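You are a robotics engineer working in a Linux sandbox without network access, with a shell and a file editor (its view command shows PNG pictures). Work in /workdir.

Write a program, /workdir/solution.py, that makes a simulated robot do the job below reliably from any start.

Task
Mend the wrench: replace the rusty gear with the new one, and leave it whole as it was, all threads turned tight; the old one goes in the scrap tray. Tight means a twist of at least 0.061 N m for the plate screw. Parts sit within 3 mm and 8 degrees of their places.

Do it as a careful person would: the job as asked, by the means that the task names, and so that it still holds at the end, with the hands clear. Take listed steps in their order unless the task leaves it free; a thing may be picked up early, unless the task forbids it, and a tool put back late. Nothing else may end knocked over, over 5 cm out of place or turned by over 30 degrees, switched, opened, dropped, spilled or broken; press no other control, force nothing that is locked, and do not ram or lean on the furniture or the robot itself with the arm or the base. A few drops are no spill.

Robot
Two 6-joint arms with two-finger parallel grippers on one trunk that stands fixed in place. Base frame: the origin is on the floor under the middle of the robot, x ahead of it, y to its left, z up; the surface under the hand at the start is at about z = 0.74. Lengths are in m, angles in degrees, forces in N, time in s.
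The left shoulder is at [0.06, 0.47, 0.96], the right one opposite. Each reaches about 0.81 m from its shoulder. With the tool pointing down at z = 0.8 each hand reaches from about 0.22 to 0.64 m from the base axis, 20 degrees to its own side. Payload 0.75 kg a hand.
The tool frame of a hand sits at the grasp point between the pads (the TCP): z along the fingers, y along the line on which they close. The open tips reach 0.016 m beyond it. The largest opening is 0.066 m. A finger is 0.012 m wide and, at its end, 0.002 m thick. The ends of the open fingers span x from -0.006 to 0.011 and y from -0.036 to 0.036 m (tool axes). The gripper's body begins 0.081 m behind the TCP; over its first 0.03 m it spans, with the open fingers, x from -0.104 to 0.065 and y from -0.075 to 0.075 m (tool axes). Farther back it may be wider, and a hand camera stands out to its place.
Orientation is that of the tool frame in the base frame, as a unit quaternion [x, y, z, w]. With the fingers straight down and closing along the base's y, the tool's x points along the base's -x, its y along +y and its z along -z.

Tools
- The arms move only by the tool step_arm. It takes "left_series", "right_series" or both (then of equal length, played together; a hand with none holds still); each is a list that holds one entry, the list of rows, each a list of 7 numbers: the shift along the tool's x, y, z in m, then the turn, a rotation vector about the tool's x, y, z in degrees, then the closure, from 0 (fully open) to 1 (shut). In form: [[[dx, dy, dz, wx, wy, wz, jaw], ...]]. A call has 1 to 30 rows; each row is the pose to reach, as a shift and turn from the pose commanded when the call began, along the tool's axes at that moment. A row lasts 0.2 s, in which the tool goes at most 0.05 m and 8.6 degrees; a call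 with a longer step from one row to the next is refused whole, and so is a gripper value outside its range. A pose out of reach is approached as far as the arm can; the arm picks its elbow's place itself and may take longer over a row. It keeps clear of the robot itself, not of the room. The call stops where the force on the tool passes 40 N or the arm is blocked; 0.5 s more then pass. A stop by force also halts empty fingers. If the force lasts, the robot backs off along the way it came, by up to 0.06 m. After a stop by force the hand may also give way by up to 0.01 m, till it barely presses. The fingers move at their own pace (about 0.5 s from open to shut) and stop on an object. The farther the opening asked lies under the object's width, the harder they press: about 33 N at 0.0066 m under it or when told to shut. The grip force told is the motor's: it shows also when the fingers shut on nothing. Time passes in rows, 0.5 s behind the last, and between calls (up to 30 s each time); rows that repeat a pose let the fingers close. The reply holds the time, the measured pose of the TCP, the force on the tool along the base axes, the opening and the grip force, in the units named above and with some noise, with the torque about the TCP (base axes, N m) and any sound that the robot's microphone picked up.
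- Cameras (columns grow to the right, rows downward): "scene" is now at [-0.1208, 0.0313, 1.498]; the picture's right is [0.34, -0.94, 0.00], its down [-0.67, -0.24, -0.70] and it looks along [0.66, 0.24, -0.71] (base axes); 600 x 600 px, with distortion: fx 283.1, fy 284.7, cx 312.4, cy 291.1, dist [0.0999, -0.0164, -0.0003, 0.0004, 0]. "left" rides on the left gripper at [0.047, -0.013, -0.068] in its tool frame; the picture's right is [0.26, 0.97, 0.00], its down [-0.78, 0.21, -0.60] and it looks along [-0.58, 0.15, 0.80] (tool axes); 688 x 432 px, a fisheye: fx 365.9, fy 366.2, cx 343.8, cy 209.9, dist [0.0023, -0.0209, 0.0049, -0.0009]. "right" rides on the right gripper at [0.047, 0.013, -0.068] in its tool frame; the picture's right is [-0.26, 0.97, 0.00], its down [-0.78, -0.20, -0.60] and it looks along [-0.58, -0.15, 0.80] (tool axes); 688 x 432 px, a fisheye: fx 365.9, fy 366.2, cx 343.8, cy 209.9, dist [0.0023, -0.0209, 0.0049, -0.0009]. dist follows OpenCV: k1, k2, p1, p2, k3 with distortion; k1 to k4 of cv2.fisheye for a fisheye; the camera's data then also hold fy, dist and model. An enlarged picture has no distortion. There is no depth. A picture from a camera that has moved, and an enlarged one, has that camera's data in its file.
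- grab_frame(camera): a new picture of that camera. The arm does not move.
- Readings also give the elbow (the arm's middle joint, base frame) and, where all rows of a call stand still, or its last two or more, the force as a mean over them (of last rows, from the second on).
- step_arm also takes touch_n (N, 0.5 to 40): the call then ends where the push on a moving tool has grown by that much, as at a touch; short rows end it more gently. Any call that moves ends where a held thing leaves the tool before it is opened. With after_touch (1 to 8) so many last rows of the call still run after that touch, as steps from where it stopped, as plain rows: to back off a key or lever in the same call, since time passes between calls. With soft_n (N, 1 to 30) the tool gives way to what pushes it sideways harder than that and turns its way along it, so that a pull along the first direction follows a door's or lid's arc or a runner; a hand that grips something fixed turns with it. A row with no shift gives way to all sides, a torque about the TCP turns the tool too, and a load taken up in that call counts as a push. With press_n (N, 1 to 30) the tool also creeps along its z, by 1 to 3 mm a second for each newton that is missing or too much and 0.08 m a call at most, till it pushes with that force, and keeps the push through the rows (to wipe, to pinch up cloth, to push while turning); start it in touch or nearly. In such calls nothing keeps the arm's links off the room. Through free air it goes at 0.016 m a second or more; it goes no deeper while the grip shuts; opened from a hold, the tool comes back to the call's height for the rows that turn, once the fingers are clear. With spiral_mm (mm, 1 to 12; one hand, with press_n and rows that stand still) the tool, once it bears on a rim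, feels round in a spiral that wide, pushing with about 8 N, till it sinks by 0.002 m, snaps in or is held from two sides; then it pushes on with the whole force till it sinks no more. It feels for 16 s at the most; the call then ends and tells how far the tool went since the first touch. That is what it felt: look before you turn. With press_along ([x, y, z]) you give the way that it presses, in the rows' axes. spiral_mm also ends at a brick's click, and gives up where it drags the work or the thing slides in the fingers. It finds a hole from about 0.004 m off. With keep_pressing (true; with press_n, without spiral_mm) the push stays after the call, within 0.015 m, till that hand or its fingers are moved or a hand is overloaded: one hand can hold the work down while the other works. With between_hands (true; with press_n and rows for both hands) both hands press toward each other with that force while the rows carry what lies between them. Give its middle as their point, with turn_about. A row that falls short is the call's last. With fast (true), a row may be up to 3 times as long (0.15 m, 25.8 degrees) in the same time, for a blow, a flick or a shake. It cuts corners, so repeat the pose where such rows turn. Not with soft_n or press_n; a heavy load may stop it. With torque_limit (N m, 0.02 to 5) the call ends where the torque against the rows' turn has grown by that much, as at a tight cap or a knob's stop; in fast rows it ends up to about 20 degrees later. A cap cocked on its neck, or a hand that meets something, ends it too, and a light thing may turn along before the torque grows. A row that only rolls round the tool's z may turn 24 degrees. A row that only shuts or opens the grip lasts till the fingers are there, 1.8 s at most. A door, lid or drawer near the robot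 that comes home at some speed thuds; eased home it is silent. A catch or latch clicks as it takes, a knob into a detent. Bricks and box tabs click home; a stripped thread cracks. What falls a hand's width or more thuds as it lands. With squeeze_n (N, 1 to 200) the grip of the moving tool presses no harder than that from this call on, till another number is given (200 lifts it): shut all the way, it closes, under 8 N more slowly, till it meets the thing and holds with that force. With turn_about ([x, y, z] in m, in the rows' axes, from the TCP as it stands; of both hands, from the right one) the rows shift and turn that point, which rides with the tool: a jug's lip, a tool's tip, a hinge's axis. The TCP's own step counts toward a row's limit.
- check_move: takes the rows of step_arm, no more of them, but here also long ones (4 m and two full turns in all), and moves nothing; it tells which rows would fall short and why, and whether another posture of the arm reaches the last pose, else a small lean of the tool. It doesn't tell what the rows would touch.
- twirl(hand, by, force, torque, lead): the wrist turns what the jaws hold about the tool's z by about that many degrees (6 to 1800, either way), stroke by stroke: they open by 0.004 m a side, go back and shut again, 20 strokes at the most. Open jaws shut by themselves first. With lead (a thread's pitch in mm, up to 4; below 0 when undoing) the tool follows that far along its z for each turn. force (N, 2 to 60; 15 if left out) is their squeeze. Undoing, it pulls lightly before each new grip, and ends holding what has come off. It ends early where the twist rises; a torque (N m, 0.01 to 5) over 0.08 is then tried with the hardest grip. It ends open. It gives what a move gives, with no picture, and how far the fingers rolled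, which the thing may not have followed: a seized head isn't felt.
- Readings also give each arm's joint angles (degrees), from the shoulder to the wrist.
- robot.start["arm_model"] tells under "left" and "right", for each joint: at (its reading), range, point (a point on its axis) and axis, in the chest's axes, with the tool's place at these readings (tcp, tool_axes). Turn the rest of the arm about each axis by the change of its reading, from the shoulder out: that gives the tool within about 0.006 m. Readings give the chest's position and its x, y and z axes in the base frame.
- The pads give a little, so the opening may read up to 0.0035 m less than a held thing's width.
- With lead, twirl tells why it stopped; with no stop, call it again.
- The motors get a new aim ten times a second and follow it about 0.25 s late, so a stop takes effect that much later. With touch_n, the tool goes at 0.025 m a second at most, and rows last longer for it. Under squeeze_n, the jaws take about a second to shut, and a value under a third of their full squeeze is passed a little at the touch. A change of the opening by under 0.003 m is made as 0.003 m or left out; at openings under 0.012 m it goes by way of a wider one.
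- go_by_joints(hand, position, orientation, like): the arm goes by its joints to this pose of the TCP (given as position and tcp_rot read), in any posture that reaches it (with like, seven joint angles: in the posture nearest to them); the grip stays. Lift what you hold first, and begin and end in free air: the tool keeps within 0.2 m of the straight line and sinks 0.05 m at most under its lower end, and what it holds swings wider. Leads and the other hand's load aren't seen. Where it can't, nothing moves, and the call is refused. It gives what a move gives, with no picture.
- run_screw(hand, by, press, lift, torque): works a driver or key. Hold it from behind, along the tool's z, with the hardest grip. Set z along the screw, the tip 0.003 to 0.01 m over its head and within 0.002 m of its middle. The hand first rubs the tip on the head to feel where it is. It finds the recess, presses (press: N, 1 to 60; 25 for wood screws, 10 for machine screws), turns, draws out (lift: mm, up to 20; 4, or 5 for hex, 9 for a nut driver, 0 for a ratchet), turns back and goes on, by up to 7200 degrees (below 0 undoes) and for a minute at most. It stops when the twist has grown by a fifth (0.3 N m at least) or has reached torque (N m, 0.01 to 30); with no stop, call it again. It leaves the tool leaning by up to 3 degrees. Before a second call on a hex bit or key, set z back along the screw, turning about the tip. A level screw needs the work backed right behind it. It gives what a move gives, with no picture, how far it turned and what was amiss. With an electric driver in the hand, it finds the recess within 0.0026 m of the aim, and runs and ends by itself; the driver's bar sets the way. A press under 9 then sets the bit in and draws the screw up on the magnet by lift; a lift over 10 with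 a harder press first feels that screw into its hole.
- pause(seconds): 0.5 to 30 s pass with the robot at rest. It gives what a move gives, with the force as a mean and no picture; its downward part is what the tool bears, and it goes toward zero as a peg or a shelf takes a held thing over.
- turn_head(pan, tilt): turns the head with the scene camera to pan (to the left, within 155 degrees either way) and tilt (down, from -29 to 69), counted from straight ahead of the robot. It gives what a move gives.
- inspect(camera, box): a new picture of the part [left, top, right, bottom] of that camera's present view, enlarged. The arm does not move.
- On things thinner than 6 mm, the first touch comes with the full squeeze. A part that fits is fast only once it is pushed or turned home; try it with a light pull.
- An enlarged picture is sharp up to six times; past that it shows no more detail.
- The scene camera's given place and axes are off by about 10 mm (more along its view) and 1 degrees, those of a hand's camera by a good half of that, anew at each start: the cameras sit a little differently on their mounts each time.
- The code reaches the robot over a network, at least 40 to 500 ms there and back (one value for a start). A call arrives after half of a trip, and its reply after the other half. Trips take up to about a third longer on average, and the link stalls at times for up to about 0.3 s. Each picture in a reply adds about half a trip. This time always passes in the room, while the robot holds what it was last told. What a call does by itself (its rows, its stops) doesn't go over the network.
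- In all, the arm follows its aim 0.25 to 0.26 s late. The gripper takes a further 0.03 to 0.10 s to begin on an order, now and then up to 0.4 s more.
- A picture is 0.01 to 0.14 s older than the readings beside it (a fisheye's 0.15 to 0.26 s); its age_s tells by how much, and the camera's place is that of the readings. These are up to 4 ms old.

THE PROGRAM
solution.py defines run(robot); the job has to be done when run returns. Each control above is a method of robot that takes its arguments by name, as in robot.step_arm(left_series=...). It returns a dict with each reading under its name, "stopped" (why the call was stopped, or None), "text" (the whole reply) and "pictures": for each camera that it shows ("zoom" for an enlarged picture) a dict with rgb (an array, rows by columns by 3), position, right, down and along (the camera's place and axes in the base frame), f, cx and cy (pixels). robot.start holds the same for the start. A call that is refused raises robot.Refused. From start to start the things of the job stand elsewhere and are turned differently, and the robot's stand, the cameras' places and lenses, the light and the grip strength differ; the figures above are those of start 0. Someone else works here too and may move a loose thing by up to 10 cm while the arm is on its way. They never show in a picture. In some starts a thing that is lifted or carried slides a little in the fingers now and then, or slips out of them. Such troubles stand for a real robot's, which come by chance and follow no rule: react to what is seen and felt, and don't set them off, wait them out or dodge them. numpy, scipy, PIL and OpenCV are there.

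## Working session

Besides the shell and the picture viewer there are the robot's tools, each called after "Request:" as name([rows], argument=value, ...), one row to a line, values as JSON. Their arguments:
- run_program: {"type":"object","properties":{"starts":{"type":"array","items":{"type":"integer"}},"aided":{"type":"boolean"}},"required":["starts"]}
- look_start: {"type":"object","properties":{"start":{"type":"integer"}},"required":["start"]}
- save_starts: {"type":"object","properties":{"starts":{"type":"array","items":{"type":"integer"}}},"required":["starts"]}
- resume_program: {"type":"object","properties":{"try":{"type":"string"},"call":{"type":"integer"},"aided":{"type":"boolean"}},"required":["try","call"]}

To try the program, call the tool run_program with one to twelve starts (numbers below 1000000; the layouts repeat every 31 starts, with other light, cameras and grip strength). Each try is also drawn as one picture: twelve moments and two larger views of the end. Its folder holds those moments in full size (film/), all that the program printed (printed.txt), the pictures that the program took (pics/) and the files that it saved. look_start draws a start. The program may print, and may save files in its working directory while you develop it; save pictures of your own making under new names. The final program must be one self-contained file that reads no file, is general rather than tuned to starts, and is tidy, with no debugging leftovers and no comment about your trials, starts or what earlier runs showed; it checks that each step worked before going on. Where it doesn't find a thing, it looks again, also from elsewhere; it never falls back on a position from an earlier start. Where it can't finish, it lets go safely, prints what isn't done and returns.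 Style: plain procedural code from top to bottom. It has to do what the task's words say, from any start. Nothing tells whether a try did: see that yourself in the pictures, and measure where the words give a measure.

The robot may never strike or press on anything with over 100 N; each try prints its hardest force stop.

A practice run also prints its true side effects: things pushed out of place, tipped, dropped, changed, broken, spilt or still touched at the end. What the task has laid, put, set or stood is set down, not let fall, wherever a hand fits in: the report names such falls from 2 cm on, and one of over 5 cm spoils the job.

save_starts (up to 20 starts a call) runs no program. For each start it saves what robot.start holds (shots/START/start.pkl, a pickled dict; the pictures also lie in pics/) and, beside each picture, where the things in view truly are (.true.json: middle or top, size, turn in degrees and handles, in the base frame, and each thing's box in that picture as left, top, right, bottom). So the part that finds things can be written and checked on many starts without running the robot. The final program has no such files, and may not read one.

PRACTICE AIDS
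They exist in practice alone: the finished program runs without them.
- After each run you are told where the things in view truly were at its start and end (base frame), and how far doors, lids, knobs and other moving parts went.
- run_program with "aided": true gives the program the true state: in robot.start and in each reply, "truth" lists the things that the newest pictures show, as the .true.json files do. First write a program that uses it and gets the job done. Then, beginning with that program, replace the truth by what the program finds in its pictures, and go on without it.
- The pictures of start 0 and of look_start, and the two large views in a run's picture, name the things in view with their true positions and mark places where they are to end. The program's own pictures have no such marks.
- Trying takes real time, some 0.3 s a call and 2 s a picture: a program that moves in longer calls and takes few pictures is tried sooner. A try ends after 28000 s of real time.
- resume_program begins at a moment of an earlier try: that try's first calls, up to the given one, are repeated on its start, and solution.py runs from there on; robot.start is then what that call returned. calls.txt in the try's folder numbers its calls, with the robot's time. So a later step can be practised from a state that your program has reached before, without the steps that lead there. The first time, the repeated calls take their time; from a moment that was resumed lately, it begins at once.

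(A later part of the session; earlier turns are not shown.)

View /workdir/pics/m.png

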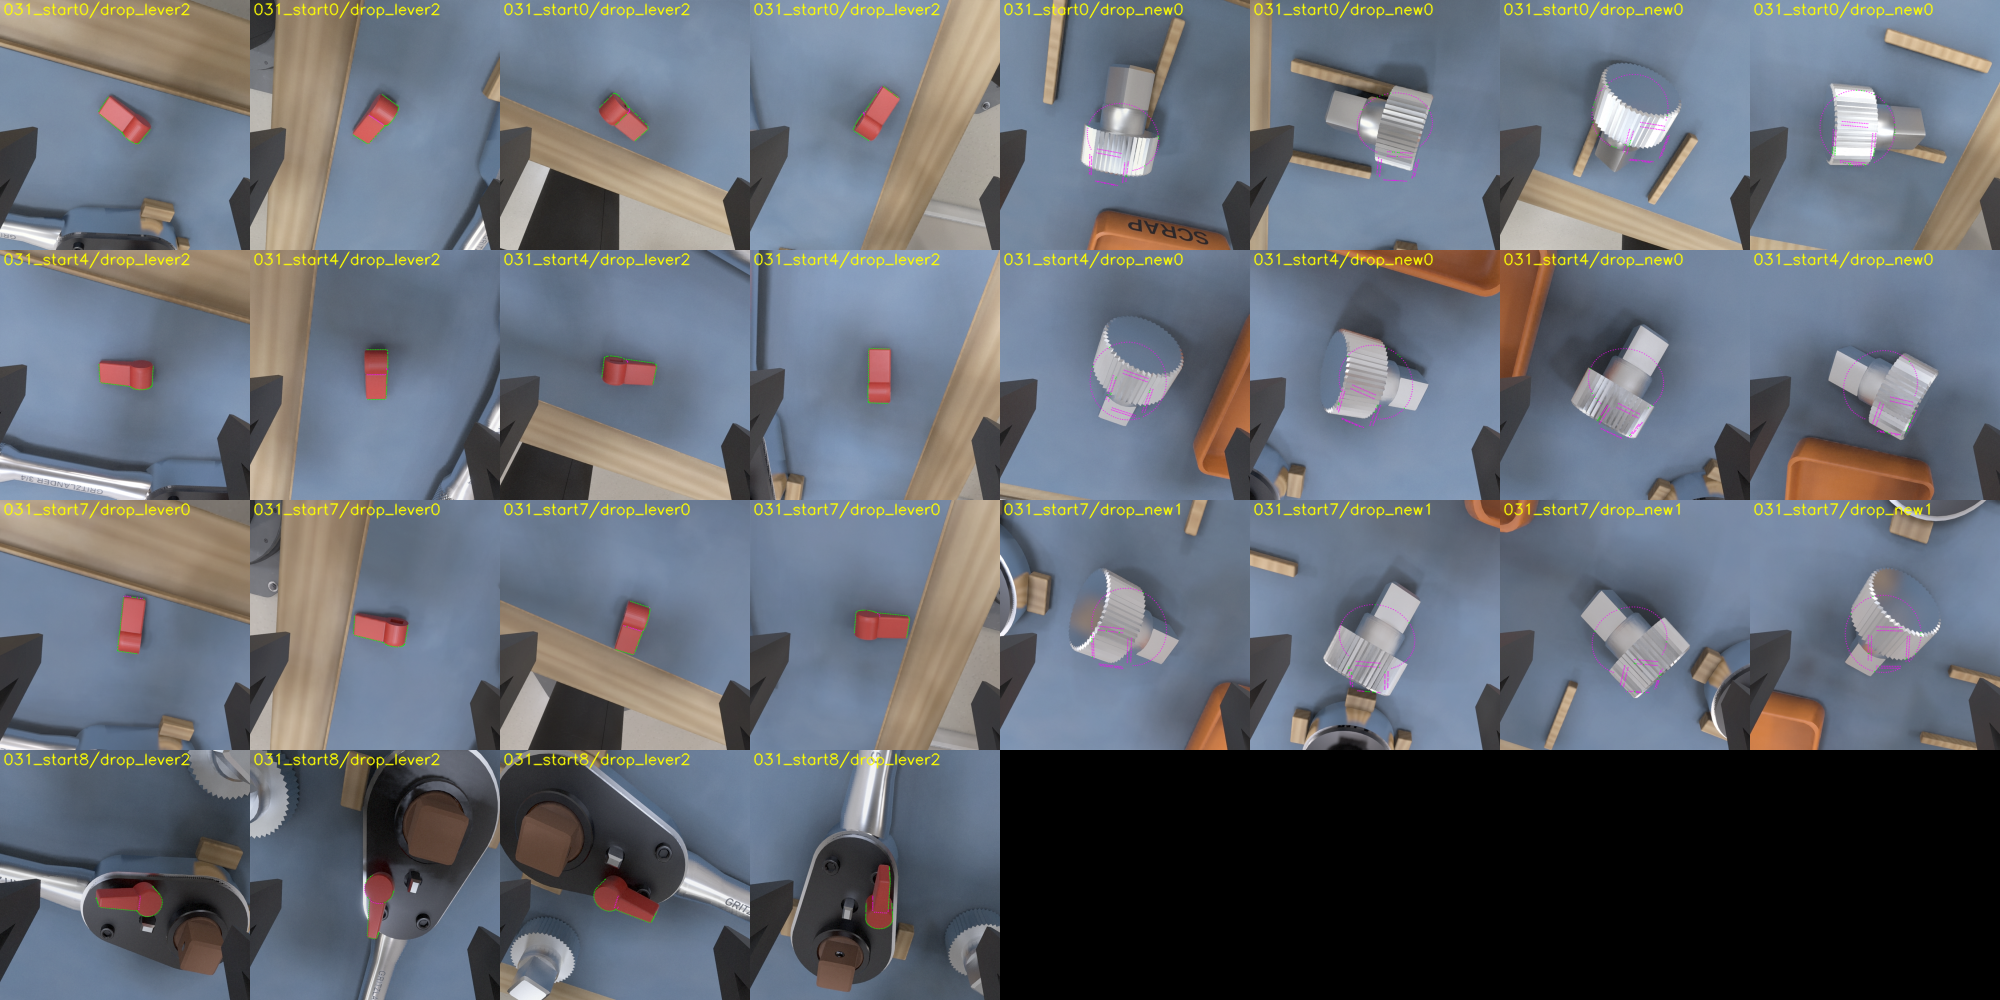

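```bash
cd /workdir; wc -l src/*; cat src/a_math.py src/b_shape.py
```

```text
   95 src/a_math.py
  120 src/b_shape.py
  172 src/c_fit.py
   45 src/d_kin.py
   66 src/e_things.py
  331 src/f_arm.py
  253 src/g_eye.py
  420 src/h_job.py
   35 src/i_run.py
 1537 total
from types import SimpleNamespace

import cv2
import numpy as np
from scipy.linalg import block_diag
from scipy.ndimage import gaussian_filter, gaussian_filter1d, map_coordinates, maximum_filter1d
from scipy.signal import fftconvolve
from scipy.spatial import ConvexHull, KDTree
from scipy.spatial.transform import Rotation

MM = 0.001
DEG = np.pi / 180
UP = np.array([0.0, 0.0, 1.0])


# ---------------------------------------------------------------- poses

def turn(vector):
    return Rotation.from_rotvec(vector).as_matrix()


def turn_vector(matrix):
    return Rotation.from_matrix(matrix[:3, :3]).as_rotvec()


def frame(place=(0, 0, 0), axes=None):
    pose = np.eye(4)
    pose[:3, 3] = place
    if axes is not None:
        pose[:3, :3] = axes
    return pose


def yawed(degrees):
    return frame(axes=turn(UP * degrees * DEG))


def inverse(pose):
    return frame(-pose[:3, :3].T @ pose[:3, 3], pose[:3, :3].T)


def carry(pose, points):
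    return np.asarray(points, float) @ pose[:3, :3].T + pose[:3, 3]


def nudged(pose, step):
    """The pose shifted, and turned about its own origin, along its parent's axes."""
    return frame(pose[:3, 3] + step[:3], turn(step[3:]) @ pose[:3, :3])


def gap(goal, pose):
    """The step that nudges pose onto goal."""
    return np.r_[goal[:3, 3] - pose[:3, 3], turn_vector(goal[:3, :3] @ pose[:3, :3].T)]


def unit(vectors):
    return vectors / (np.linalg.norm(vectors, axis=-1, keepdims=True) + 1e-12)


def squared_up(axes):
    u, _, v = np.linalg.svd(axes)
    return u @ v


def spread(shift_mm, turn_deg):
    """A pose covariance from standard deviations, one number or three for each half."""
    return np.diag(np.r_[np.ones(3) * shift_mm * MM, np.ones(3) * turn_deg * DEG] ** 2)


# ---------------------------------------------------------------- cameras

def told_camera(picture):
    axes = np.array([picture["right"], picture["down"], picture["along"]]).T
    return frame(picture["position"], squared_up(axes))


def project(picture, points):
    """Pixels of points given in the camera's own axes."""
    x, y, z = np.moveaxis(np.asarray(points, float), -1, 0)
    k = picture.get("dist")
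    if picture.get("model") == "fisheye":
        r = np.hypot(x, y) + 1e-12
        angle = np.arctan2(r, z)
        scale = angle * np.polyval([k[3], k[2], k[1], k[0], 1], np.minimum(angle, 1.3) ** 2) / r
        x, y = x * scale, y * scale
    else:
        x, y = x / np.maximum(z, 1e-4), y / np.maximum(z, 1e-4)
        if k is not None:
            r2 = np.minimum(x * x + y * y, 3.0)
            scale = np.polyval([k[4], k[1], k[0], 1], r2)
            x, y = (x * scale + 2 * k[2] * x * y + k[3] * (r2 + 2 * x * x),
                    y * scale + 2 * k[3] * x * y + k[2] * (r2 + 2 * y * y))
    return np.stack([picture["f"] * x + picture["cx"] - 0.5,
                     picture.get("fy", picture["f"]) * y + picture["cy"] - 0.5], -1)


# ---------------------------------------------------------------- shapes
# A shape is a list of pieces. A piece has edge samples (point, tangent, the normals of the two
# faces that meet there, fillet, look as an outline, look as a crease) and may hide what is behind it.

NONE, WOOD, MAT, RED, DARK, LIGHT, ANY, RUST = range(8)


def disc(radius, count=48):
    angle = (np.arange(count) + 0.5) * 2 * np.pi / count
    return radius * np.stack([np.cos(angle), np.sin(angle)], 1)


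def oblong(x0, x1, y0, y1):
    return np.array([[x0, y0], [x1, y0], [x1, y1], [x0, y1]])


def pear(big, small, length):
    """The outline round a circle at the origin and a smaller one that lies length along -y."""
    lean = np.arcsin((big - small) / length)
    upper = np.linspace(-lean, np.pi + lean, 40)
    lower = np.linspace(np.pi + lean, 2 * np.pi - lean, 30)
    return np.vstack([big * np.stack([np.cos(upper), np.sin(upper)], 1),
                      small * np.stack([np.cos(lower), np.sin(lower)], 1) - [0, length]])


def edge(a, b, first, second, outline, crease=NONE, fillet=0.0, pitch=1.5 * MM):
    a, b = np.asarray(a, float), np.asarray(b, float)
    count = int(np.linalg.norm(b - a) / pitch + 0.437) or 1
    points = a + (np.arange(count)[:, None] + 0.5) / count * (b - a)
    rest = np.r_[unit(b - a), first, second, fillet, outline, crease]
    return np.hstack([points, np.tile(rest, (count, 1))])


def piece(edges=(), corners=None):
    part = {"edges": np.vstack([np.zeros((0, 15)), *edges])}
    if corners is not None:
        part.update(corners=corners, planes=np.unique(ConvexHull(corners).equations.round(7), axis=0),
                    middle=corners.mean(0), reach=np.linalg.norm(corners - corners.mean(0), axis=1).max())
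    return part


def bare(shape):
    """The shape without edges: it only hides what is behind it."""
    return [{**part, **piece()} for part in shape]


def solids(shape):
    return [part for part in shape if "corners" in part]


def prism(outline, z0, z1, top=NONE, side=NONE, foot=NONE, crease=NONE, fillet=0.0, pitch=1.5 * MM):
    """An upright convex prism; top, side, foot and crease tell how those edges look."""
    along = unit(np.roll(outline, -1, 0) - outline)
    normal = np.stack([along[:, 1], -along[:, 0], 0 * along[:, 0]], 1)
    before = np.roll(normal, 1, 0)
    core = outline - fillet * ((normal + before) / (1 + np.sum(normal * before, 1))[:, None])[:, :2]
    low, high = z0 + fillet, z1 - fillet
    edges = []
    for a, b, n, m in zip(core, np.roll(core, -1, 0), normal, before):
        edges.append(edge([*a, high], [*b, high], UP, n, top, crease, fillet, pitch))
        edges.append(edge([*a, low], [*b, low], -UP, n, foot, NONE, fillet, pitch))
        edges.append(edge([*a, low], [*a, high], m, n, side, NONE, fillet, pitch))
    edges = [e for e in edges if e[0, 13] or e[0, 14]]
    return piece(edges, np.array([[*p, z] for p in outline for z in (z0, z1)]))


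def line_on_top(outline, z, look, pitch=1.5 * MM, closed=True):
    """A level line, such as a hole's rim; look tells how its inside differs from its outside."""
    edges = []
    for a, b in list(zip(outline, np.roll(outline, -1, 0)))[:None if closed else -1]:
        out = unit(np.array([b[1] - a[1], a[0] - b[0], 0]))
        edges.append(edge([*a, z], [*b, z], UP, unit(UP + 0.01 * out), NONE, look, 0.0, pitch))
    return piece(edges)


def facing_edges(shape, pose, eye):
    """The edge samples of a shape that face the eye: points, tangents, outward directions, looks."""
    table = np.vstack([p["edges"] for p in shape])
    points, tangent, first, second = (table[:, i:i + 3] for i in (0, 3, 6, 9))
    sight = unit(carry(inverse(pose), eye) - points)
    a, b = np.sum(sight * first, 1), np.sum(sight * second, 1)
    outline = (a > 0) != (b > 0)
    look = np.where(outline, table[:, 13], np.where(a > 0, table[:, 14], NONE)).astype(int)
    out = unit(np.cross(tangent, sight))
    out *= np.sign(np.sum(out * np.where(outline[:, None], first + second, second - first), 1))[:, None]
    points = points + table[:, 12:13] * np.where(outline[:, None], out, unit(first + second))
    return carry(pose, points), tangent @ pose[:3, :3].T, out @ pose[:3, :3].T, look


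def inside(points, shape, pose):
    """Which points lie in the shape."""
    points = carry(inverse(pose), points)
    result = np.zeros(len(points), bool)
    for part in solids(shape):
        near = np.flatnonzero(np.linalg.norm(points - part["middle"], axis=1) < part["reach"])
        result[near] |= np.all(points[near] @ part["planes"][:, :3].T + part["planes"][:, 3] < 0, 1)
    return result


def hidden(points, eye, shape, pose):
    """Which points lie behind the shape, seen from the eye."""
    back = inverse(pose)
    points, eye = carry(back, points), carry(back, eye)
    ray = eye - points
    sight = unit(ray)
    result = np.zeros(len(points), bool)
    for part in solids(shape):
        to_eye = eye - part["middle"]
        near = np.flatnonzero((sight @ to_eye) ** 2 > to_eye @ to_eye - part["reach"] ** 2)
        if not len(near):
            continue
        height = points[near] @ part["planes"][:, :3].T + part["planes"][:, 3]
        rate = ray[near] @ part["planes"][:, :3].T + 1e-15
        crossing = -height / rate
        enter = np.where(rate < 0, crossing, 0).max(1, initial=0)
        leave = np.where(rate > 0, crossing, 1).min(1, initial=1)
        result[near] |= enter < leave
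    return result
```

```bash
cd /workdir; cat src/c_fit.py src/d_kin.py
```

```text
# ---------------------------------------------------------------- fitting shapes to pictures

def edge_strength(strip, look):
    """How much each place along the strips (inside to outside) looks like the wanted edge, 0 to 1."""
    slope = gaussian_filter1d(strip, 1.0, axis=1, order=1, mode="nearest")
    padded = np.pad(strip, ((0, 0), (3, 3), (0, 0)), mode="edge")
    inner, outer = padded[:, :-6] + 4, padded[:, 6:] + 4
    level = np.maximum(inner.mean(2), outer.mean(2)) + 12
    red, green, blue = np.moveaxis(slope, 2, 0)
    light = slope.mean(2)
    warm_in, warm_out = (np.log(c[..., 0] / c[..., 2]) for c in (inner, outer))
    red_in, red_out = (np.log(c[..., 0] / c[..., 1]) for c in (inner, outer))
    size = np.linalg.norm(slope, axis=2) / np.sqrt(3)
    choices = {WOOD: (0.6 * (blue - red), (warm_in > 0.05) & (warm_out < 0.05)),
               MAT: (0.6 * (red - blue), (warm_in < -0.1) & (warm_out > warm_in + 0.2)),
               RED: (0.6 * (green - red), (red_in > 0.55) & (inner[..., 0] > 35)),
               RUST: (0.7 * (blue - red), (warm_in > 0.25) & (warm_out < warm_in - 0.2)),
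               DARK: (light, True), LIGHT: (-light, True), ANY: (size, True)}
    response = np.zeros(size.shape)
    strength = np.zeros(size.shape)
    for kind, (value, fits) in choices.items():
        rows = look == kind
        response[rows] = value[rows]
        contrast = np.maximum(value * fits / level, 0)[rows]
        strength[rows] = contrast ** 2 / (contrast ** 2 + 0.06 ** 2)
    return response, strength


def edge_candidates(image, pixels, normals, look, reach):
    """For each sample, the offsets (px) and strengths of the likeliest edges along its normal."""
    steps = np.arange(-reach - 2, reach + 3)
    across = normals[:, ::-1] * [1, -1]
    strip = 0
    for aside in (-2, -1, 0, 1, 2):
        at = (pixels + aside * across)[:, None] + steps[:, None] * normals[:, None]
        strip = strip + cv2.remap(image, at.astype(np.float32), None, cv2.INTER_LINEAR,
                                  borderMode=cv2.BORDER_REPLICATE) / 5
    response, strength = edge_strength(strip, look)
    strength[(response < maximum_filter1d(response, 3, axis=1)) | (strength < 0.08)] = 0
    strength[:, :2] = strength[:, -2:] = 0
    best = np.clip(np.argsort(-strength, 1)[:, :4], 1, len(steps) - 2)
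    left, mid, right = (np.take_along_axis(response, best + i, 1) for i in (-1, 0, 1))
    fine = np.clip(0.5 * (right - left) / np.maximum(2 * mid - left - right, 1e-6), -0.5, 0.5)
    return steps[best] + fine, np.take_along_axis(strength, best, 1)


def samples_in_view(picture, camera, shape, pose, blockers):
    """The edge samples that the picture should show, with their pixels, normals and pixel gradients."""
    if not shape:
        return None
    eye = camera[:3, 3]
    points, tangent, out, look = facing_edges(shape, pose, eye)
    back = inverse(camera)
    pixels = project(picture, carry(back, points))
    size = np.array(picture["rgb"].shape[1::-1])
    index = np.flatnonzero((look != NONE) & np.all((pixels > 4) & (pixels < size - 5), 1)
                           & (carry(back, points)[:, 2] > 0.01))
    margin = np.linalg.norm(points[index] - eye, axis=1)[:, None] * 3 / picture["f"] * out[index]
    lifted = points[index] + 1.5 * MM * unit(eye - points[index])
    covered = np.zeros(len(index), bool)
    for other, other_pose in blockers:
        outside, inside = np.split(hidden(np.vstack([lifted + margin, lifted - margin]), eye, other, other_pose), 2)
        covered |= outside if other_pose is pose else outside | inside
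    index = index[~covered]
    if not len(index):
        return None
    points, pixels = points[index], pixels[index]
    slopes = np.stack([project(picture, carry(back, points + 1e-5 * axis)) - pixels for axis in np.eye(3)], 2) / 1e-5
    normals = unit(np.einsum("nij,nj->ni", slopes, tangent[index]))[:, ::-1] * [1, -1]
    normals *= np.sign(np.einsum("ni,nij,nj->n", normals, slopes, out[index]))[:, None]
    keep = np.sort(np.unique(np.c_[pixels // 4, np.round(normals)].astype(int), axis=0, return_index=True)[1])
    return {"points": points[keep], "pixels": pixels[keep], "normals": normals[keep],
            "look": look[index][keep], "gradient": np.einsum("ni,nij->nj", normals, slopes)[keep]}


def settle(rows, offsets, strengths, step, widths):
    """Soft matching of samples to edges, from wide to narrow; step is in units of the prior."""
    for width in widths:
        miss = offsets - (rows @ step)[:, None]
        weight = strengths * np.exp(-0.5 * (miss / width) ** 2)
        weight /= weight.sum(1, keepdims=True) + 0.25
        noise = max(2.0, width) ** 2
        normal = rows.T @ (rows * weight.sum(1)[:, None]) / noise + np.eye(len(step))
        step = np.linalg.solve(normal, rows.T @ (weight * offsets).sum(1) / noise)
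    miss = offsets - (rows @ step)[:, None]
    match = (strengths * np.exp(-0.5 * (miss / widths[-1]) ** 2)).max(1)
    return step, normal, match


def best_step(rows, offsets, strengths, step, doubt):
    """The step that puts most samples on edges, tried from several draws of the prior."""
    widths = np.geomspace(max(doubt / 2, 1.5), 1.0, 9)
    starts = [step]
    if doubt > 3:
        draws = np.random.default_rng(0).normal(size=(1500, len(step)))
        some = slice(None, None, len(rows) // 250 + 1)
        miss = offsets[some] - (draws @ rows[some].T)[:, :, None]
        score = (strengths[some] / (1 + (miss / (doubt / 4)) ** 2)).max(2).sum(1)
        starts += list(draws[np.argsort(-score)[:8]])
    results = [settle(rows, offsets, strengths, s, widths if i == 0 else widths[2:]) for i, s in enumerate(starts)]
    return max(results, key=lambda r: r[2].sum() - r[0] @ r[0])


def root_of(covariance):
    values, vectors = np.linalg.eigh(covariance)
    keep = values > 1e-12
    return vectors[:, keep] * np.sqrt(values[keep])


def poses_after(things, roots, step):
    """Each thing's pose on the board after the step, and the axes of what it is on."""
    poses, axes = {None: frame()}, {}
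    while len(axes) < len(things):
        for name, thing in things.items():
            if name not in poses and thing["on"] in poses:
                poses[name] = poses[thing["on"]] @ nudged(thing["pose"], roots[name] @ step)
                axes[name] = poses[thing["on"]][:3, :3]
    return poses, axes


def pixel_slopes(seen, name, things, roots, poses, axes):
    """How the samples move across their edges with the step, if they are fixed to this thing."""
    rows = 0
    while name is not None:
        lever = np.cross(seen["points"] - poses[name][:3, 3], seen["gradient"])
        rows = rows + np.hstack([seen["gradient"] @ axes[name], lever @ axes[name]]) @ roots[name]
        name = things[name]["on"]
    return rows


def fit(pictures, things):
    """Fit the poses of the things to pictures taken by the thing named "camera", or from their own "eye".

    A thing has a shape, the name of the thing it is on, its pose there and a doubt (covariance).
    Returns for each its pose and doubt, how many samples were shown, and the share that met an edge.
    """
    images = [p["rgb"].astype(np.float32) for p in pictures]
    roots = dict(zip(things, np.split(block_diag(*[root_of(t["doubt"]) for t in things.values()]), len(things))))
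    step = np.zeros(roots["camera"].shape[1])
    normal, owners, match, doubt = np.eye(len(step)), np.array([""]), np.zeros(1), None
    for _ in range(7):
        poses, axes = poses_after(things, roots, step)
        blockers = [(t["shape"], poses[n]) for n, t in things.items() if t["shape"]]
        batches = []
        for picture, image in zip(pictures, images):
            for name, thing in things.items():
                seen = samples_in_view(picture, picture.get("eye", poses["camera"]), thing["shape"], poses[name],
                                       blockers + picture.get("fingers", []))
                if seen:
                    rows, own = (pixel_slopes(seen, n, things, roots, poses, axes) for n in (name, "camera"))
                    batches.append((name, image, seen, rows - own))
        if not batches:
            break
        rows = np.vstack([b[3] for b in batches])
        owners = np.concatenate([[b[0]] * len(b[3]) for b in batches])
        doubts = [doubt or np.median(np.linalg.norm(b[3], axis=1)) for b in batches]
        found = [edge_candidates(image, seen["pixels"], seen["normals"], seen["look"], int(np.clip(2.5 * d, 5, 90)))
                 for (_, image, seen, _), d in zip(batches, doubts)]
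        offsets = np.vstack([f[0] for f in found]) + (rows @ step)[:, None]
        before = step
        step, normal, match = best_step(rows, offsets, np.vstack([f[1] for f in found]), step, max(doubts))
        moved = np.abs(rows @ (step - before)).max()
        if moved < 1 and max(doubts) <= 3:
            break
        doubt = min(max(doubts) / 2, max(moved / 3, 2))
    covariance = np.linalg.inv(normal)
    return {name: {"pose": nudged(thing["pose"], roots[name] @ step),
                   "doubt": roots[name] @ covariance @ roots[name].T,
                   "shown": int(np.sum(owners == name)),
                   "share": np.sum(match[owners == name] > 0.2) / max(np.sum(owners == name), 20)}
            for name, thing in things.items()}

# ---------------------------------------------------------------- arm kinematics

JOINTS = [0, 1, 3, 4, 5, 6]


def arm_of(start, hand):
    model = start["arm_model"][hand]
    chest = frame(start["chest position"], squared_up(np.array(start["chest axes"]).T))
    return {"at": np.array(model["at"])[JOINTS] * DEG,
            "range": np.array(model["range"])[JOINTS] * DEG,
            "point": carry(chest, np.array(model["point"])[JOINTS]),
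            "axis": unit(np.array(model["axis"])[JOINTS]) @ chest[:3, :3].T,
            "tool": chest @ frame(model["tcp"], squared_up(np.array(model["tool_axes"]).T))}


def forward(arm, angles):
    """The tool's pose at these joint angles, and its Jacobian."""
    pose, axes, points = np.eye(4), [], []
    spins = turn(arm["axis"] * (angles - arm["at"])[:, None])
    for axis, point, spin in zip(arm["axis"], arm["point"], spins):
        axes.append(pose[:3, :3] @ axis)
        points.append(carry(pose, point))
        pose = pose @ frame(point - spin @ point, spin)
    pose = pose @ arm["tool"]
    return pose, np.hstack([np.cross(axes, pose[:3, 3] - np.array(points)), axes]).T


def angles_for(arm, goal, angles):
    """The joint angles nearest to the given ones that put the tool at, or near, the goal."""
    for _ in range(50):
        pose, jacobian = forward(arm, angles)
        error = gap(goal, pose)
        if np.abs(error).max() < 1e-6:
            break
        change = np.linalg.solve(jacobian.T @ jacobian + 1e-7 * np.eye(6), jacobian.T @ error)
        angles = np.clip(angles + change * min(1, 0.25 / np.abs(change).max()), *arm["range"].T)
    return angles


def overreach(arm, goal):
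    """How far the wrist lies beyond easy reach, with the tool at the goal."""
    shoulder, elbow, wrist = arm["point"][[1, 2, 4]]
    reach = 0.978 * (np.linalg.norm(elbow - shoulder) + np.linalg.norm(wrist - elbow))
    return np.linalg.norm(carry(goal @ inverse(arm["tool"]), wrist) - shoulder) - reach
```

```bash
cd /workdir; cat src/e_things.py src/f_arm.py
```

```text
# ---------------------------------------------------------------- the things of the job
# The board's frame has its origin on the mat under the gear's axis; the wrench's handle lies along -y.

MAT_EDGE = oblong(-123, 193, -428.5, 288) * MM
STEM = np.array([0, -29.25, 0]) * MM
BODY_TOP, PLATE_TOP = 28 * MM, 32 * MM


def block(x0, x1, y0, y1, height):
    return prism(oblong(x0, x1, y0, y1) * MM, 0, height * MM, WOOD, WOOD, WOOD, fillet=0.9 * MM)


def finger(side):
    tip = np.array([[-1.46, -0.06, 16], [8.57, -0.06, 16], [8.57, 1.64, 16], [-1.46, 1.64, 16]])
    root = tip + 40 * np.array([[-0.354, 0.099, -1], [0.115, 0.099, -1], [0.197, 0.446, -1], [-0.354, 0.446, -1]])
    heel = np.array([[-32, 0, -62], [22, 0, -62], [22, 45, -62], [-32, 45, -62], [18, 26, -30]])
    tip, root, heel = (c * [MM, side * MM, MM] for c in (tip, root, heel))
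    normal = unit(np.cross(np.roll(tip, -1, 0) - tip, root - tip))
    normal *= np.sign(np.sum(normal * (tip - tip.mean(0)), 1))[:, None]
    edges = [edge(tip[i], tip[(i + 1) % 4], UP, normal[i], DARK, pitch=0.5 * MM) for i in range(4)]
    edges += [edge(tip[i], root[i], normal[i - 1], normal[i], DARK, pitch=MM) for i in range(4)]
    return [piece(edges, np.vstack([tip, root])), piece([], np.vstack([root, heel]))]


def gear(outline, facet):
    angle = np.arange(96) * np.pi / 48
    zigzag = np.tile([21.77, 20.4], 48)[:, None] * np.stack([np.cos(angle), np.sin(angle)], 1)
    facets = [line_on_top(carry(yawed(yaw), [[out, -6, 0], [out, 6, 0]])[:, :2] * MM, z * MM, facet, 0.75 * MM, False)
              for yaw in (0, 90, 180, 270) for out, z in ((8.15, 55), (9.5, 53.6))]
    return [prism(oblong(-9.5, 9.5, -9.5, 9.5) * MM, 34 * MM, (54.8 if outline else 53.4) * MM, outline, outline, fillet=1.5 * MM),
            prism(disc(13.15 * MM, 24), 21.7 * MM, 34 * MM, side=outline),
            prism(disc((21.7 if outline else 20) * MM), 0, 21.2 * MM, side=outline),
            line_on_top(zigzag * MM, 21.7 * MM, facet), *facets]


BOARD = [line_on_top(MAT_EDGE, 0, MAT, pitch=8 * MM),
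         block(32.65, 43.6, -8, 16, 11), block(-43.6, -32.65, -8, 16, 11), block(-10, 10, 32.7, 42.7, 11),
         block(14.8, 25.5, -247.4, -223.4, 11), block(-25.5, -14.8, -247.4, -223.4, 11),
         block(-10, 10, -282, -272, 11), block(83, 107, -270, -205, 9),
         block(-110, -50, 107, 113, 8), block(-110, -50, 167, 173, 8)]
BODY = [prism(pear(32, 23, 45.1) * MM, 0, BODY_TOP, top=ANY, crease=ANY),
        prism(oblong(-14, 14, -270, -68) * MM, 0, 25 * MM),
        line_on_top(np.array([[-12.95, -24], [-12.95, -35.9], [12.95, -35.9], [12.95, -24]]) * MM, BODY_TOP, DARK, closed=False)]
PAWL = [prism(oblong(-2.42, 2.42, -3.6, 3.6) * MM, BODY_TOP, 40.5 * MM, top=ANY, side=ANY, crease=ANY, pitch=0.6 * MM),
        line_on_top(oblong(-1.43, 1.43, -2.62, 2.62) * MM, 42 * MM, ANY, pitch=0.6 * MM)]
PLATE = [prism(pear(30, 21, 45.1) * MM, 0, 4 * MM, top=DARK, foot=ANY), prism(disc(17.5 * MM, 24), 4 * MM, 12 * MM),
         line_on_top(disc(4.75 * MM) + STEM[:2], 4 * MM, DARK, 0.6 * MM), line_on_top(disc(13.75 * MM), 12 * MM, ANY)]
LEVER = [prism(disc(7 * MM), 0.3 * MM, 13 * MM, RED, RED, fillet=0.5 * MM, pitch=MM),
         prism(np.array([[-2.4, -24.9], [2.4, -24.9], [3.95, -5], [-3.95, -5]]) * MM, 0.3 * MM, 13 * MM, RED, RED,
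               fillet=0.5 * MM, pitch=MM)]
SCREW = [prism(disc(4.25 * MM, 32), 0, 4.5 * MM, top=ANY, side=ANY, foot=ANY, crease=ANY, fillet=0.4 * MM, pitch=0.5 * MM),
         prism(disc(2.45 * MM, 16), -12.5 * MM, 0, side=ANY, pitch=0.5 * MM), line_on_top(disc(2.15 * MM, 24), 4.5 * MM, ANY, 0.5 * MM)]
TRAY = [prism(np.vstack([disc(10 * MM, 16)[4 * i:4 * i + 4] + corner for i, corner in
                         enumerate(oblong(40, -40, 47.5, -47.5) * MM)]), 0, 28 * MM, top=RED, foot=RED, fillet=MM, pitch=3 * MM)]
FALLEN_GEAR = gear(ANY, NONE)
FINGERS = {side: finger(side) for side in (-1, 1)}
SHAPES = {"board": BOARD, "body": BODY, "pawl": PAWL, "plate": PLATE, "lever": LEVER, "tray": TRAY,
          "near screw": SCREW, "far screw": SCREW, "rusty gear": gear(RUST, NONE), "new gear": gear(NONE, ANY)}

# What each part of the whole wrench sits on, and where.
SEATS = {"pawl": ("body", STEM), "plate": ("body", UP * BODY_TOP), "lever": ("pawl", UP * PLATE_TOP),
         "rusty gear": ("body", UP * 6 * MM), "new gear": ("body", UP * 6 * MM),
         "near screw": ("plate", np.array([-12, -50, 4]) * MM), "far screw": ("plate", np.array([12, -50, 4]) * MM)}
SCREWS = ("near screw", "far screw")


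# ---------------------------------------------------------------- the robot and its errors
# cell.errors holds the left arm's joint offsets and sag, its camera's mount and the board's pose.
# A joint only moves once its command leads it by cell.slack, give or take its FRICTION.

cell = SimpleNamespace()
OFFSET, SAG, MOUNT, PLACE = (slice(i, i + 6) for i in (0, 6, 12, 18))
ERROR_SIZES = np.r_[np.array([2, 2, 2, 2.5, 2, 2.5, 0.01, 1, 1, 1, 1, 0.01]) * DEG,
                    np.full(3, 6 * MM), np.full(3, 0.7 * DEG), np.full(3, 15 * MM), np.array([0.1, 0.1, 1.5]) * DEG]
SLACK = np.array([0, -0.7, 0.25, 0.25, -0.47, 0]) * DEG
FRICTION = np.array([0.37, 0.88, 0.6, 0.25, 0.37, 0.45]) * DEG
LAG_PER_NEWTON = np.array([0, 0.1, 0.075, 0, 0, 0]) * DEG
JOINT_EASE = np.array([0.15, 20, 0.4, 20, 20, 20]) * DEG
STRIDE = np.repeat([8 * MM, 2 * DEG], 3)
WIDEST, CLEAR = 66 * MM, 70 * MM
TIPS = UP * 16 * MM
DOWN = frame(axes=np.diag([-1.0, 1.0, -1.0]))


class Unfinished(Exception):
    """A step that did not work."""


class Dropped(Exception):
    """The held thing has left the fingers."""


def order(control, **arguments):
    cell.reading = getattr(cell.robot, control)(**arguments)
    return cell.reading


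def read_pose(hand="left"):
    return frame(cell.reading[hand + "_position"], Rotation.from_quat(cell.reading[hand + "_tcp_rot"]).as_matrix())


def read_angles(hand="left"):
    """The joint readings, their rounding mended with the reading of the tool's pose."""
    angles = np.array(cell.reading[hand + "_joint angles"])[JOINTS] * DEG
    pose, jacobian = forward(cell.arms[hand], angles)
    weighted = jacobian.T * np.repeat([100, 1], 3)
    return angles + np.linalg.solve(weighted @ jacobian + np.eye(6), weighted @ gap(read_pose(hand), pose))


def read_lag():
    angles = read_angles()
    return angles_for(cell.arms["left"], cell.command["left"], angles) - angles


def opening():
    return cell.reading["left_width"]


def board_pose():
    return nudged(cell.board, cell.errors[PLACE]) @ frame(-cell.trim)


def mount_pose():
    return nudged(cell.mount, cell.errors[MOUNT])


def weight_levers(angles):
    pose, jacobian = forward(cell.arms["left"], angles)
    return jacobian[2] + np.cross(jacobian[3:].T, pose[:3, :3] @ [-0.01, 0, -0.12])[:, 2]


def true_angles(angles):
    return angles + cell.errors[OFFSET] + cell.errors[SAG] * weight_levers(angles)


def tool_pose(angles=None):
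    """Where the left tool truly is, in the board's frame."""
    angles = read_angles() if angles is None else angles
    return inverse(board_pose()) @ forward(cell.arms["left"], true_angles(angles))[0]


def angles_at(goal, near):
    """The joint readings that put the left tool at this pose in the board's frame."""
    angles = angles_for(cell.arms["left"], board_pose() @ goal, near)
    return 2 * angles - true_angles(angles)


def moved_over(lever):
    """Turns a step of a rigid body at one point into its step at the point that lies lever from there."""
    matrix = np.eye(6)
    matrix[:3, 3:] = np.cross(lever, np.eye(3))
    return matrix


def camera_model(angles):
    """The hand camera's pose in the board's frame (in the tool's, without angles) and its slopes by the errors."""
    slopes = np.zeros((6, len(ERROR_SIZES)))
    if angles is None:
        slopes[:, MOUNT] = np.eye(6)
        return mount_pose(), slopes
    tool, jacobian = forward(cell.arms["left"], true_angles(angles))
    camera, board = tool @ mount_pose(), board_pose()
    slopes[:, OFFSET] = moved_over(camera[:3, 3] - tool[:3, 3]) @ jacobian
    slopes[:, SAG] = slopes[:, OFFSET] * weight_levers(angles)
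    slopes[:, MOUNT] = np.kron(np.eye(2), tool[:3, :3])
    slopes[:, PLACE] = -moved_over(camera[:3, 3] - board[:3, 3])
    return inverse(board) @ camera, np.kron(np.eye(2), board[:3, :3].T) @ slopes


def calibrate(angles, camera):
    """Add a sighting of the hand camera's pose, and fit the errors to all sightings so far."""
    weight = np.linalg.inv(camera["doubt"] + (spread(0.05, 0.02) if angles is None else spread(0.15, 0.05)))
    cell.sightings.append((angles, camera["pose"], weight))
    for round_ in range(4):
        normal = np.diag(ERROR_SIZES ** -2.0)
        pull = -normal @ cell.errors
        for angles, pose, weight in cell.sightings:
            expected, slopes = camera_model(angles)
            miss = gap(pose, expected)
            trust = 1 / (1 + miss @ weight @ miss / 25) if round_ else 1
            normal += trust * slopes.T @ weight @ slopes
            pull += trust * slopes.T @ weight @ miss
        cell.error_doubt = np.linalg.inv(normal)
        cell.errors = cell.errors + cell.error_doubt @ pull


# ---------------------------------------------------------------- where things are
# cell.places gives for each thing what it is on (None for the table) and its pose there.

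def place_of(name):
    if name in (None, "hand"):
        return tool_pose() if name else frame()
    on, pose = cell.places[name]
    return place_of(on) @ pose


def bottom_of(name):
    """The hand, or the lowest thing of the pile that this one is part of."""
    return bottom_of(cell.places[name][0]) if name != "hand" and cell.places[name][0] else name


def attach(name, on):
    cell.places[name] = (on, inverse(place_of(on)) @ place_of(name))


def seat_of(name):
    return place_of(SEATS[name][0]) @ frame(SEATS[name][1])


def held():
    return next((name for name, (on, _) in cell.places.items() if on == "hand"), None)


def corners_of(name):
    return np.vstack([part["corners"] for part in solids(SHAPES[name])])


def working_point():
    """The foot of what the fingers hold, or else their tips, in the tool's frame."""
    return cell.places[held()][1][:3, 3] if held() else TIPS


# ---------------------------------------------------------------- moving

def upright(place, yaw):
    return frame(place) @ yawed(yaw) @ DOWN


def raised(pose, height):
    return frame(UP * height) @ pose


def leaned(goal, axis=None):
    """The goal, leaned about the fingertips as far as the arm's reach demands: outward, or about the axis."""
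    arm, tips = cell.arms["left"], frame(carry(goal, TIPS))
    outward = np.cross(tips[:3, 3] - carry(inverse(board_pose()), arm["point"][1]), UP)
    axis = unit(outward if axis is None else axis * np.sign(axis @ outward))
    for angle in np.arange(0, 40, 0.25) * DEG:
        pose = tips @ frame(axes=turn(axis * angle)) @ inverse(tips) @ goal
        if overreach(arm, board_pose() @ pose) < 0:
            break
    return pose


def play(hand, rows, end, **options):
    """Play the rows, which lead to the end pose; returns why the arm stopped, or None."""
    rows = [[*map(float, row), cell.jaw[hand]] for row in rows]
    stopped = order("step_arm", **{hand + "_series": [rows]}, **options)["stopped"]
    cell.command[hand] = end
    if stopped or "out of reach" in cell.reading["text"] or np.linalg.norm(gap(end, read_pose(hand))[3:]) > 15 * DEG:
        cell.command[hand] = read_pose(hand)
        cell.slack *= hand != "left"
    if hand == "left" and held() and opening() < cell.grip - 4 * MM:
        raise Dropped
    return stopped


def send(hand, poses, width=None, hold=0):
    """Command these poses of the base frame in turn; returns why the arm stopped, or None."""
    if width is not None:
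        cell.jaw[hand] = 1 - width / WIDEST
    path, last = [], cell.command[hand]
    for pose in poses + poses[-1:] * hold:
        step = gap(pose, last)
        count = int(max(np.linalg.norm(step[:3]) / 0.045, np.linalg.norm(step[3:]) / (8.3 * DEG))) + 1
        path += [nudged(last, step * (i + 1) / count) for i in range(count)]
        last = pose
    for part in (path[first:first + 20] for first in range(0, len(path), 20)):
        steps = [inverse(cell.command[hand]) @ pose for pose in part]
        if play(hand, [np.r_[step[:3, 3], turn_vector(step) / DEG] for step in steps], part[-1]):
            break
    return cell.reading["stopped"]


def set_jaws(width):
    send("left", [cell.command["left"]], width)


def relax():
    """Ease the command to where no joint is about to slip."""
    send("left", [forward(cell.arms["left"], read_angles() + cell.slack)[0]])


def roll(degrees, width, **options):
    """Set the jaws, then roll the left wrist; a positive roll tightens a screw."""
    cell.jaw["left"] = 1 - width / WIDEST
    turns = np.r_[np.linspace(0, degrees, int(abs(degrees) / 23.9) + 2), degrees]
    return play("left", [[0, 0, 0, 0, 0, t] for t in turns], cell.command["left"] @ yawed(degrees), **options)


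def roll_for(goal):
    """The wrist's roll at this pose of the tool in the board's frame."""
    arm, goal = cell.arms["left"], board_pose() @ goal
    out = goal[:3, 3] - arm["point"][0]
    return np.angle(-(goal[0, 0] + 1j * goal[1, 0]) / (out[0] + 1j * out[1])) - cell.errors[OFFSET][5]


def push(hand="left"):
    """The upward force that a hand reads, the joints' friction included."""
    return cell.reading.get(hand + "_mean force", cell.reading[hand + "_contact_force"])[2]


def note_slack(moved):
    """Learn the slack of the joints that have just moved freely, by these angles."""
    if not cell.reading["stopped"] and -11 < push() < 4.5:
        cell.slack += 0.5 * (np.abs(moved) > 0.25 * DEG) * (read_lag() - np.sign(moved) * FRICTION - cell.slack)


def glide(goal, width=None):
    """Move the left tool straight to a pose in the board's frame, allowing for the joints' friction."""
    angles, lag = read_angles(), read_lag()
    start = tool_pose(angles)
    step = gap(goal, start)
    yaw = turn_vector(goal @ inverse(start))[2]
    yaw += 2 * np.pi * np.round((roll_for(goal) - angles[5] - yaw) / (2 * np.pi))
    step[3:] = turn_vector(yawed(-yaw / DEG) @ goal @ inverse(start))
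    count = int(max(np.linalg.norm(step[:3]) / 0.025, abs(yaw) / (7.5 * DEG), np.linalg.norm(step[3:]) / (5 * DEG))) + 1
    poses = []
    for part in np.r_[np.arange(1, count), count - 0.25, count] / count:
        pose = nudged(nudged(start, step * part), np.r_[0, 0, 0, 0, 0, yaw * part])
        before, angles = angles, angles_at(pose, angles)
        share = np.clip(np.abs(angles - before) / (0.3 * DEG), 0, 1)
        lag += share * (cell.slack + np.sign(angles - before) * FRICTION - lag)
        poses.append(forward(cell.arms["left"], angles + lag)[0])
    send("left", poses, width, hold=1)
    note_slack(angles - before)


def travel(goal, width=None):
    """Go to the goal, passing over all that stands on the board."""
    load = [carry(inverse(tool_pose()) @ place_of(n), corners_of(n)) for n in cell.places if bottom_of(n) == "hand"]
    start = tool_pose()
    lacking = [CLEAR - carry(pose, np.vstack([TIPS, *load]))[:, 2].min() for pose in (start, goal)]
    if lacking[0] > 4 * MM:
        glide(leaned(raised(start, lacking[0])))
    if lacking[1] > 4 * MM:
        glide(leaned(raised(goal, lacking[1])), width)
    glide(leaned(goal), width)
    if np.linalg.norm(miss(leaned(goal))[:3]) > 12 * MM:
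        glide(leaned(goal))


def miss(goal):
    """The step from the tool to the goal, taken at the working point."""
    return gap(goal @ frame(working_point()), tool_pose() @ frame(working_point()))


def steer(goal, rise, force=0.0):
    """One small step: the tool rises (or sinks) by so much, presses down harder by force, and makes for the goal's axis.

    The wrist does most of the sideways work and the shoulder the height, since the big joints stick.
    """
    arm, angles, lag = cell.arms["left"], read_angles(), read_lag()
    step = np.clip(miss(goal), -STRIDE, STRIDE)
    step[2] = rise
    tool, jacobian = forward(arm, true_angles(angles))
    jacobian = np.kron(np.eye(2), board_pose()[:3, :3].T) @ moved_over(tool[:3, :3] @ working_point()) @ jacobian
    weighted = jacobian.T @ np.linalg.inv(spread(0.1, 0.5))
    change = np.linalg.solve(weighted @ jacobian + np.diag(JOINT_EASE ** -2.0), weighted @ step)
    lag[3:] = cell.slack[3:] = np.clip(0.7 * cell.slack[3:] + 0.3 * lag[3:], -1.2 * DEG, 1.2 * DEG)
    if rise:
        brink = cell.slack[1] - np.sign(rise) * (FRICTION[1] - 0.25 * DEG)
        lag[1] = min(lag[1], brink) if rise > 0 else max(lag[1], brink)
    send("left", [forward(arm, angles + change + lag + force * LAG_PER_NEWTON)[0]], hold=2)
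    note_slack((read_angles() - angles) * (np.arange(6) < 3))


def centre(goal, within=0.5 * MM):
    """Bring the working point onto the goal's axis."""
    for _ in range(4):
        if np.linalg.norm(miss(goal)[:2]) > within:
            steer(goal, 0)


def lower(goal, force=5.5, pace=3 * MM):
    """Sink along the goal's axis; returns whether the tool got there before it met something."""
    for _ in range(40):
        left = -miss(goal)[2]
        if left < 0.5 * MM:
            return True
        steer(goal, -np.clip(left / 2, min(left, pace), 4 * pace))
        if push() > force:
            break
    return False


def lift(goal, pace=8 * MM, force=20):
    """Rise along the goal's axis; returns whether the tool got there without pulling hard."""
    for _ in range(20):
        if miss(goal)[2] < 0:
            return True
        steer(goal, min(pace, miss(goal)[2] + 2 * MM))
        if push() < -force:
            break
    return False
```

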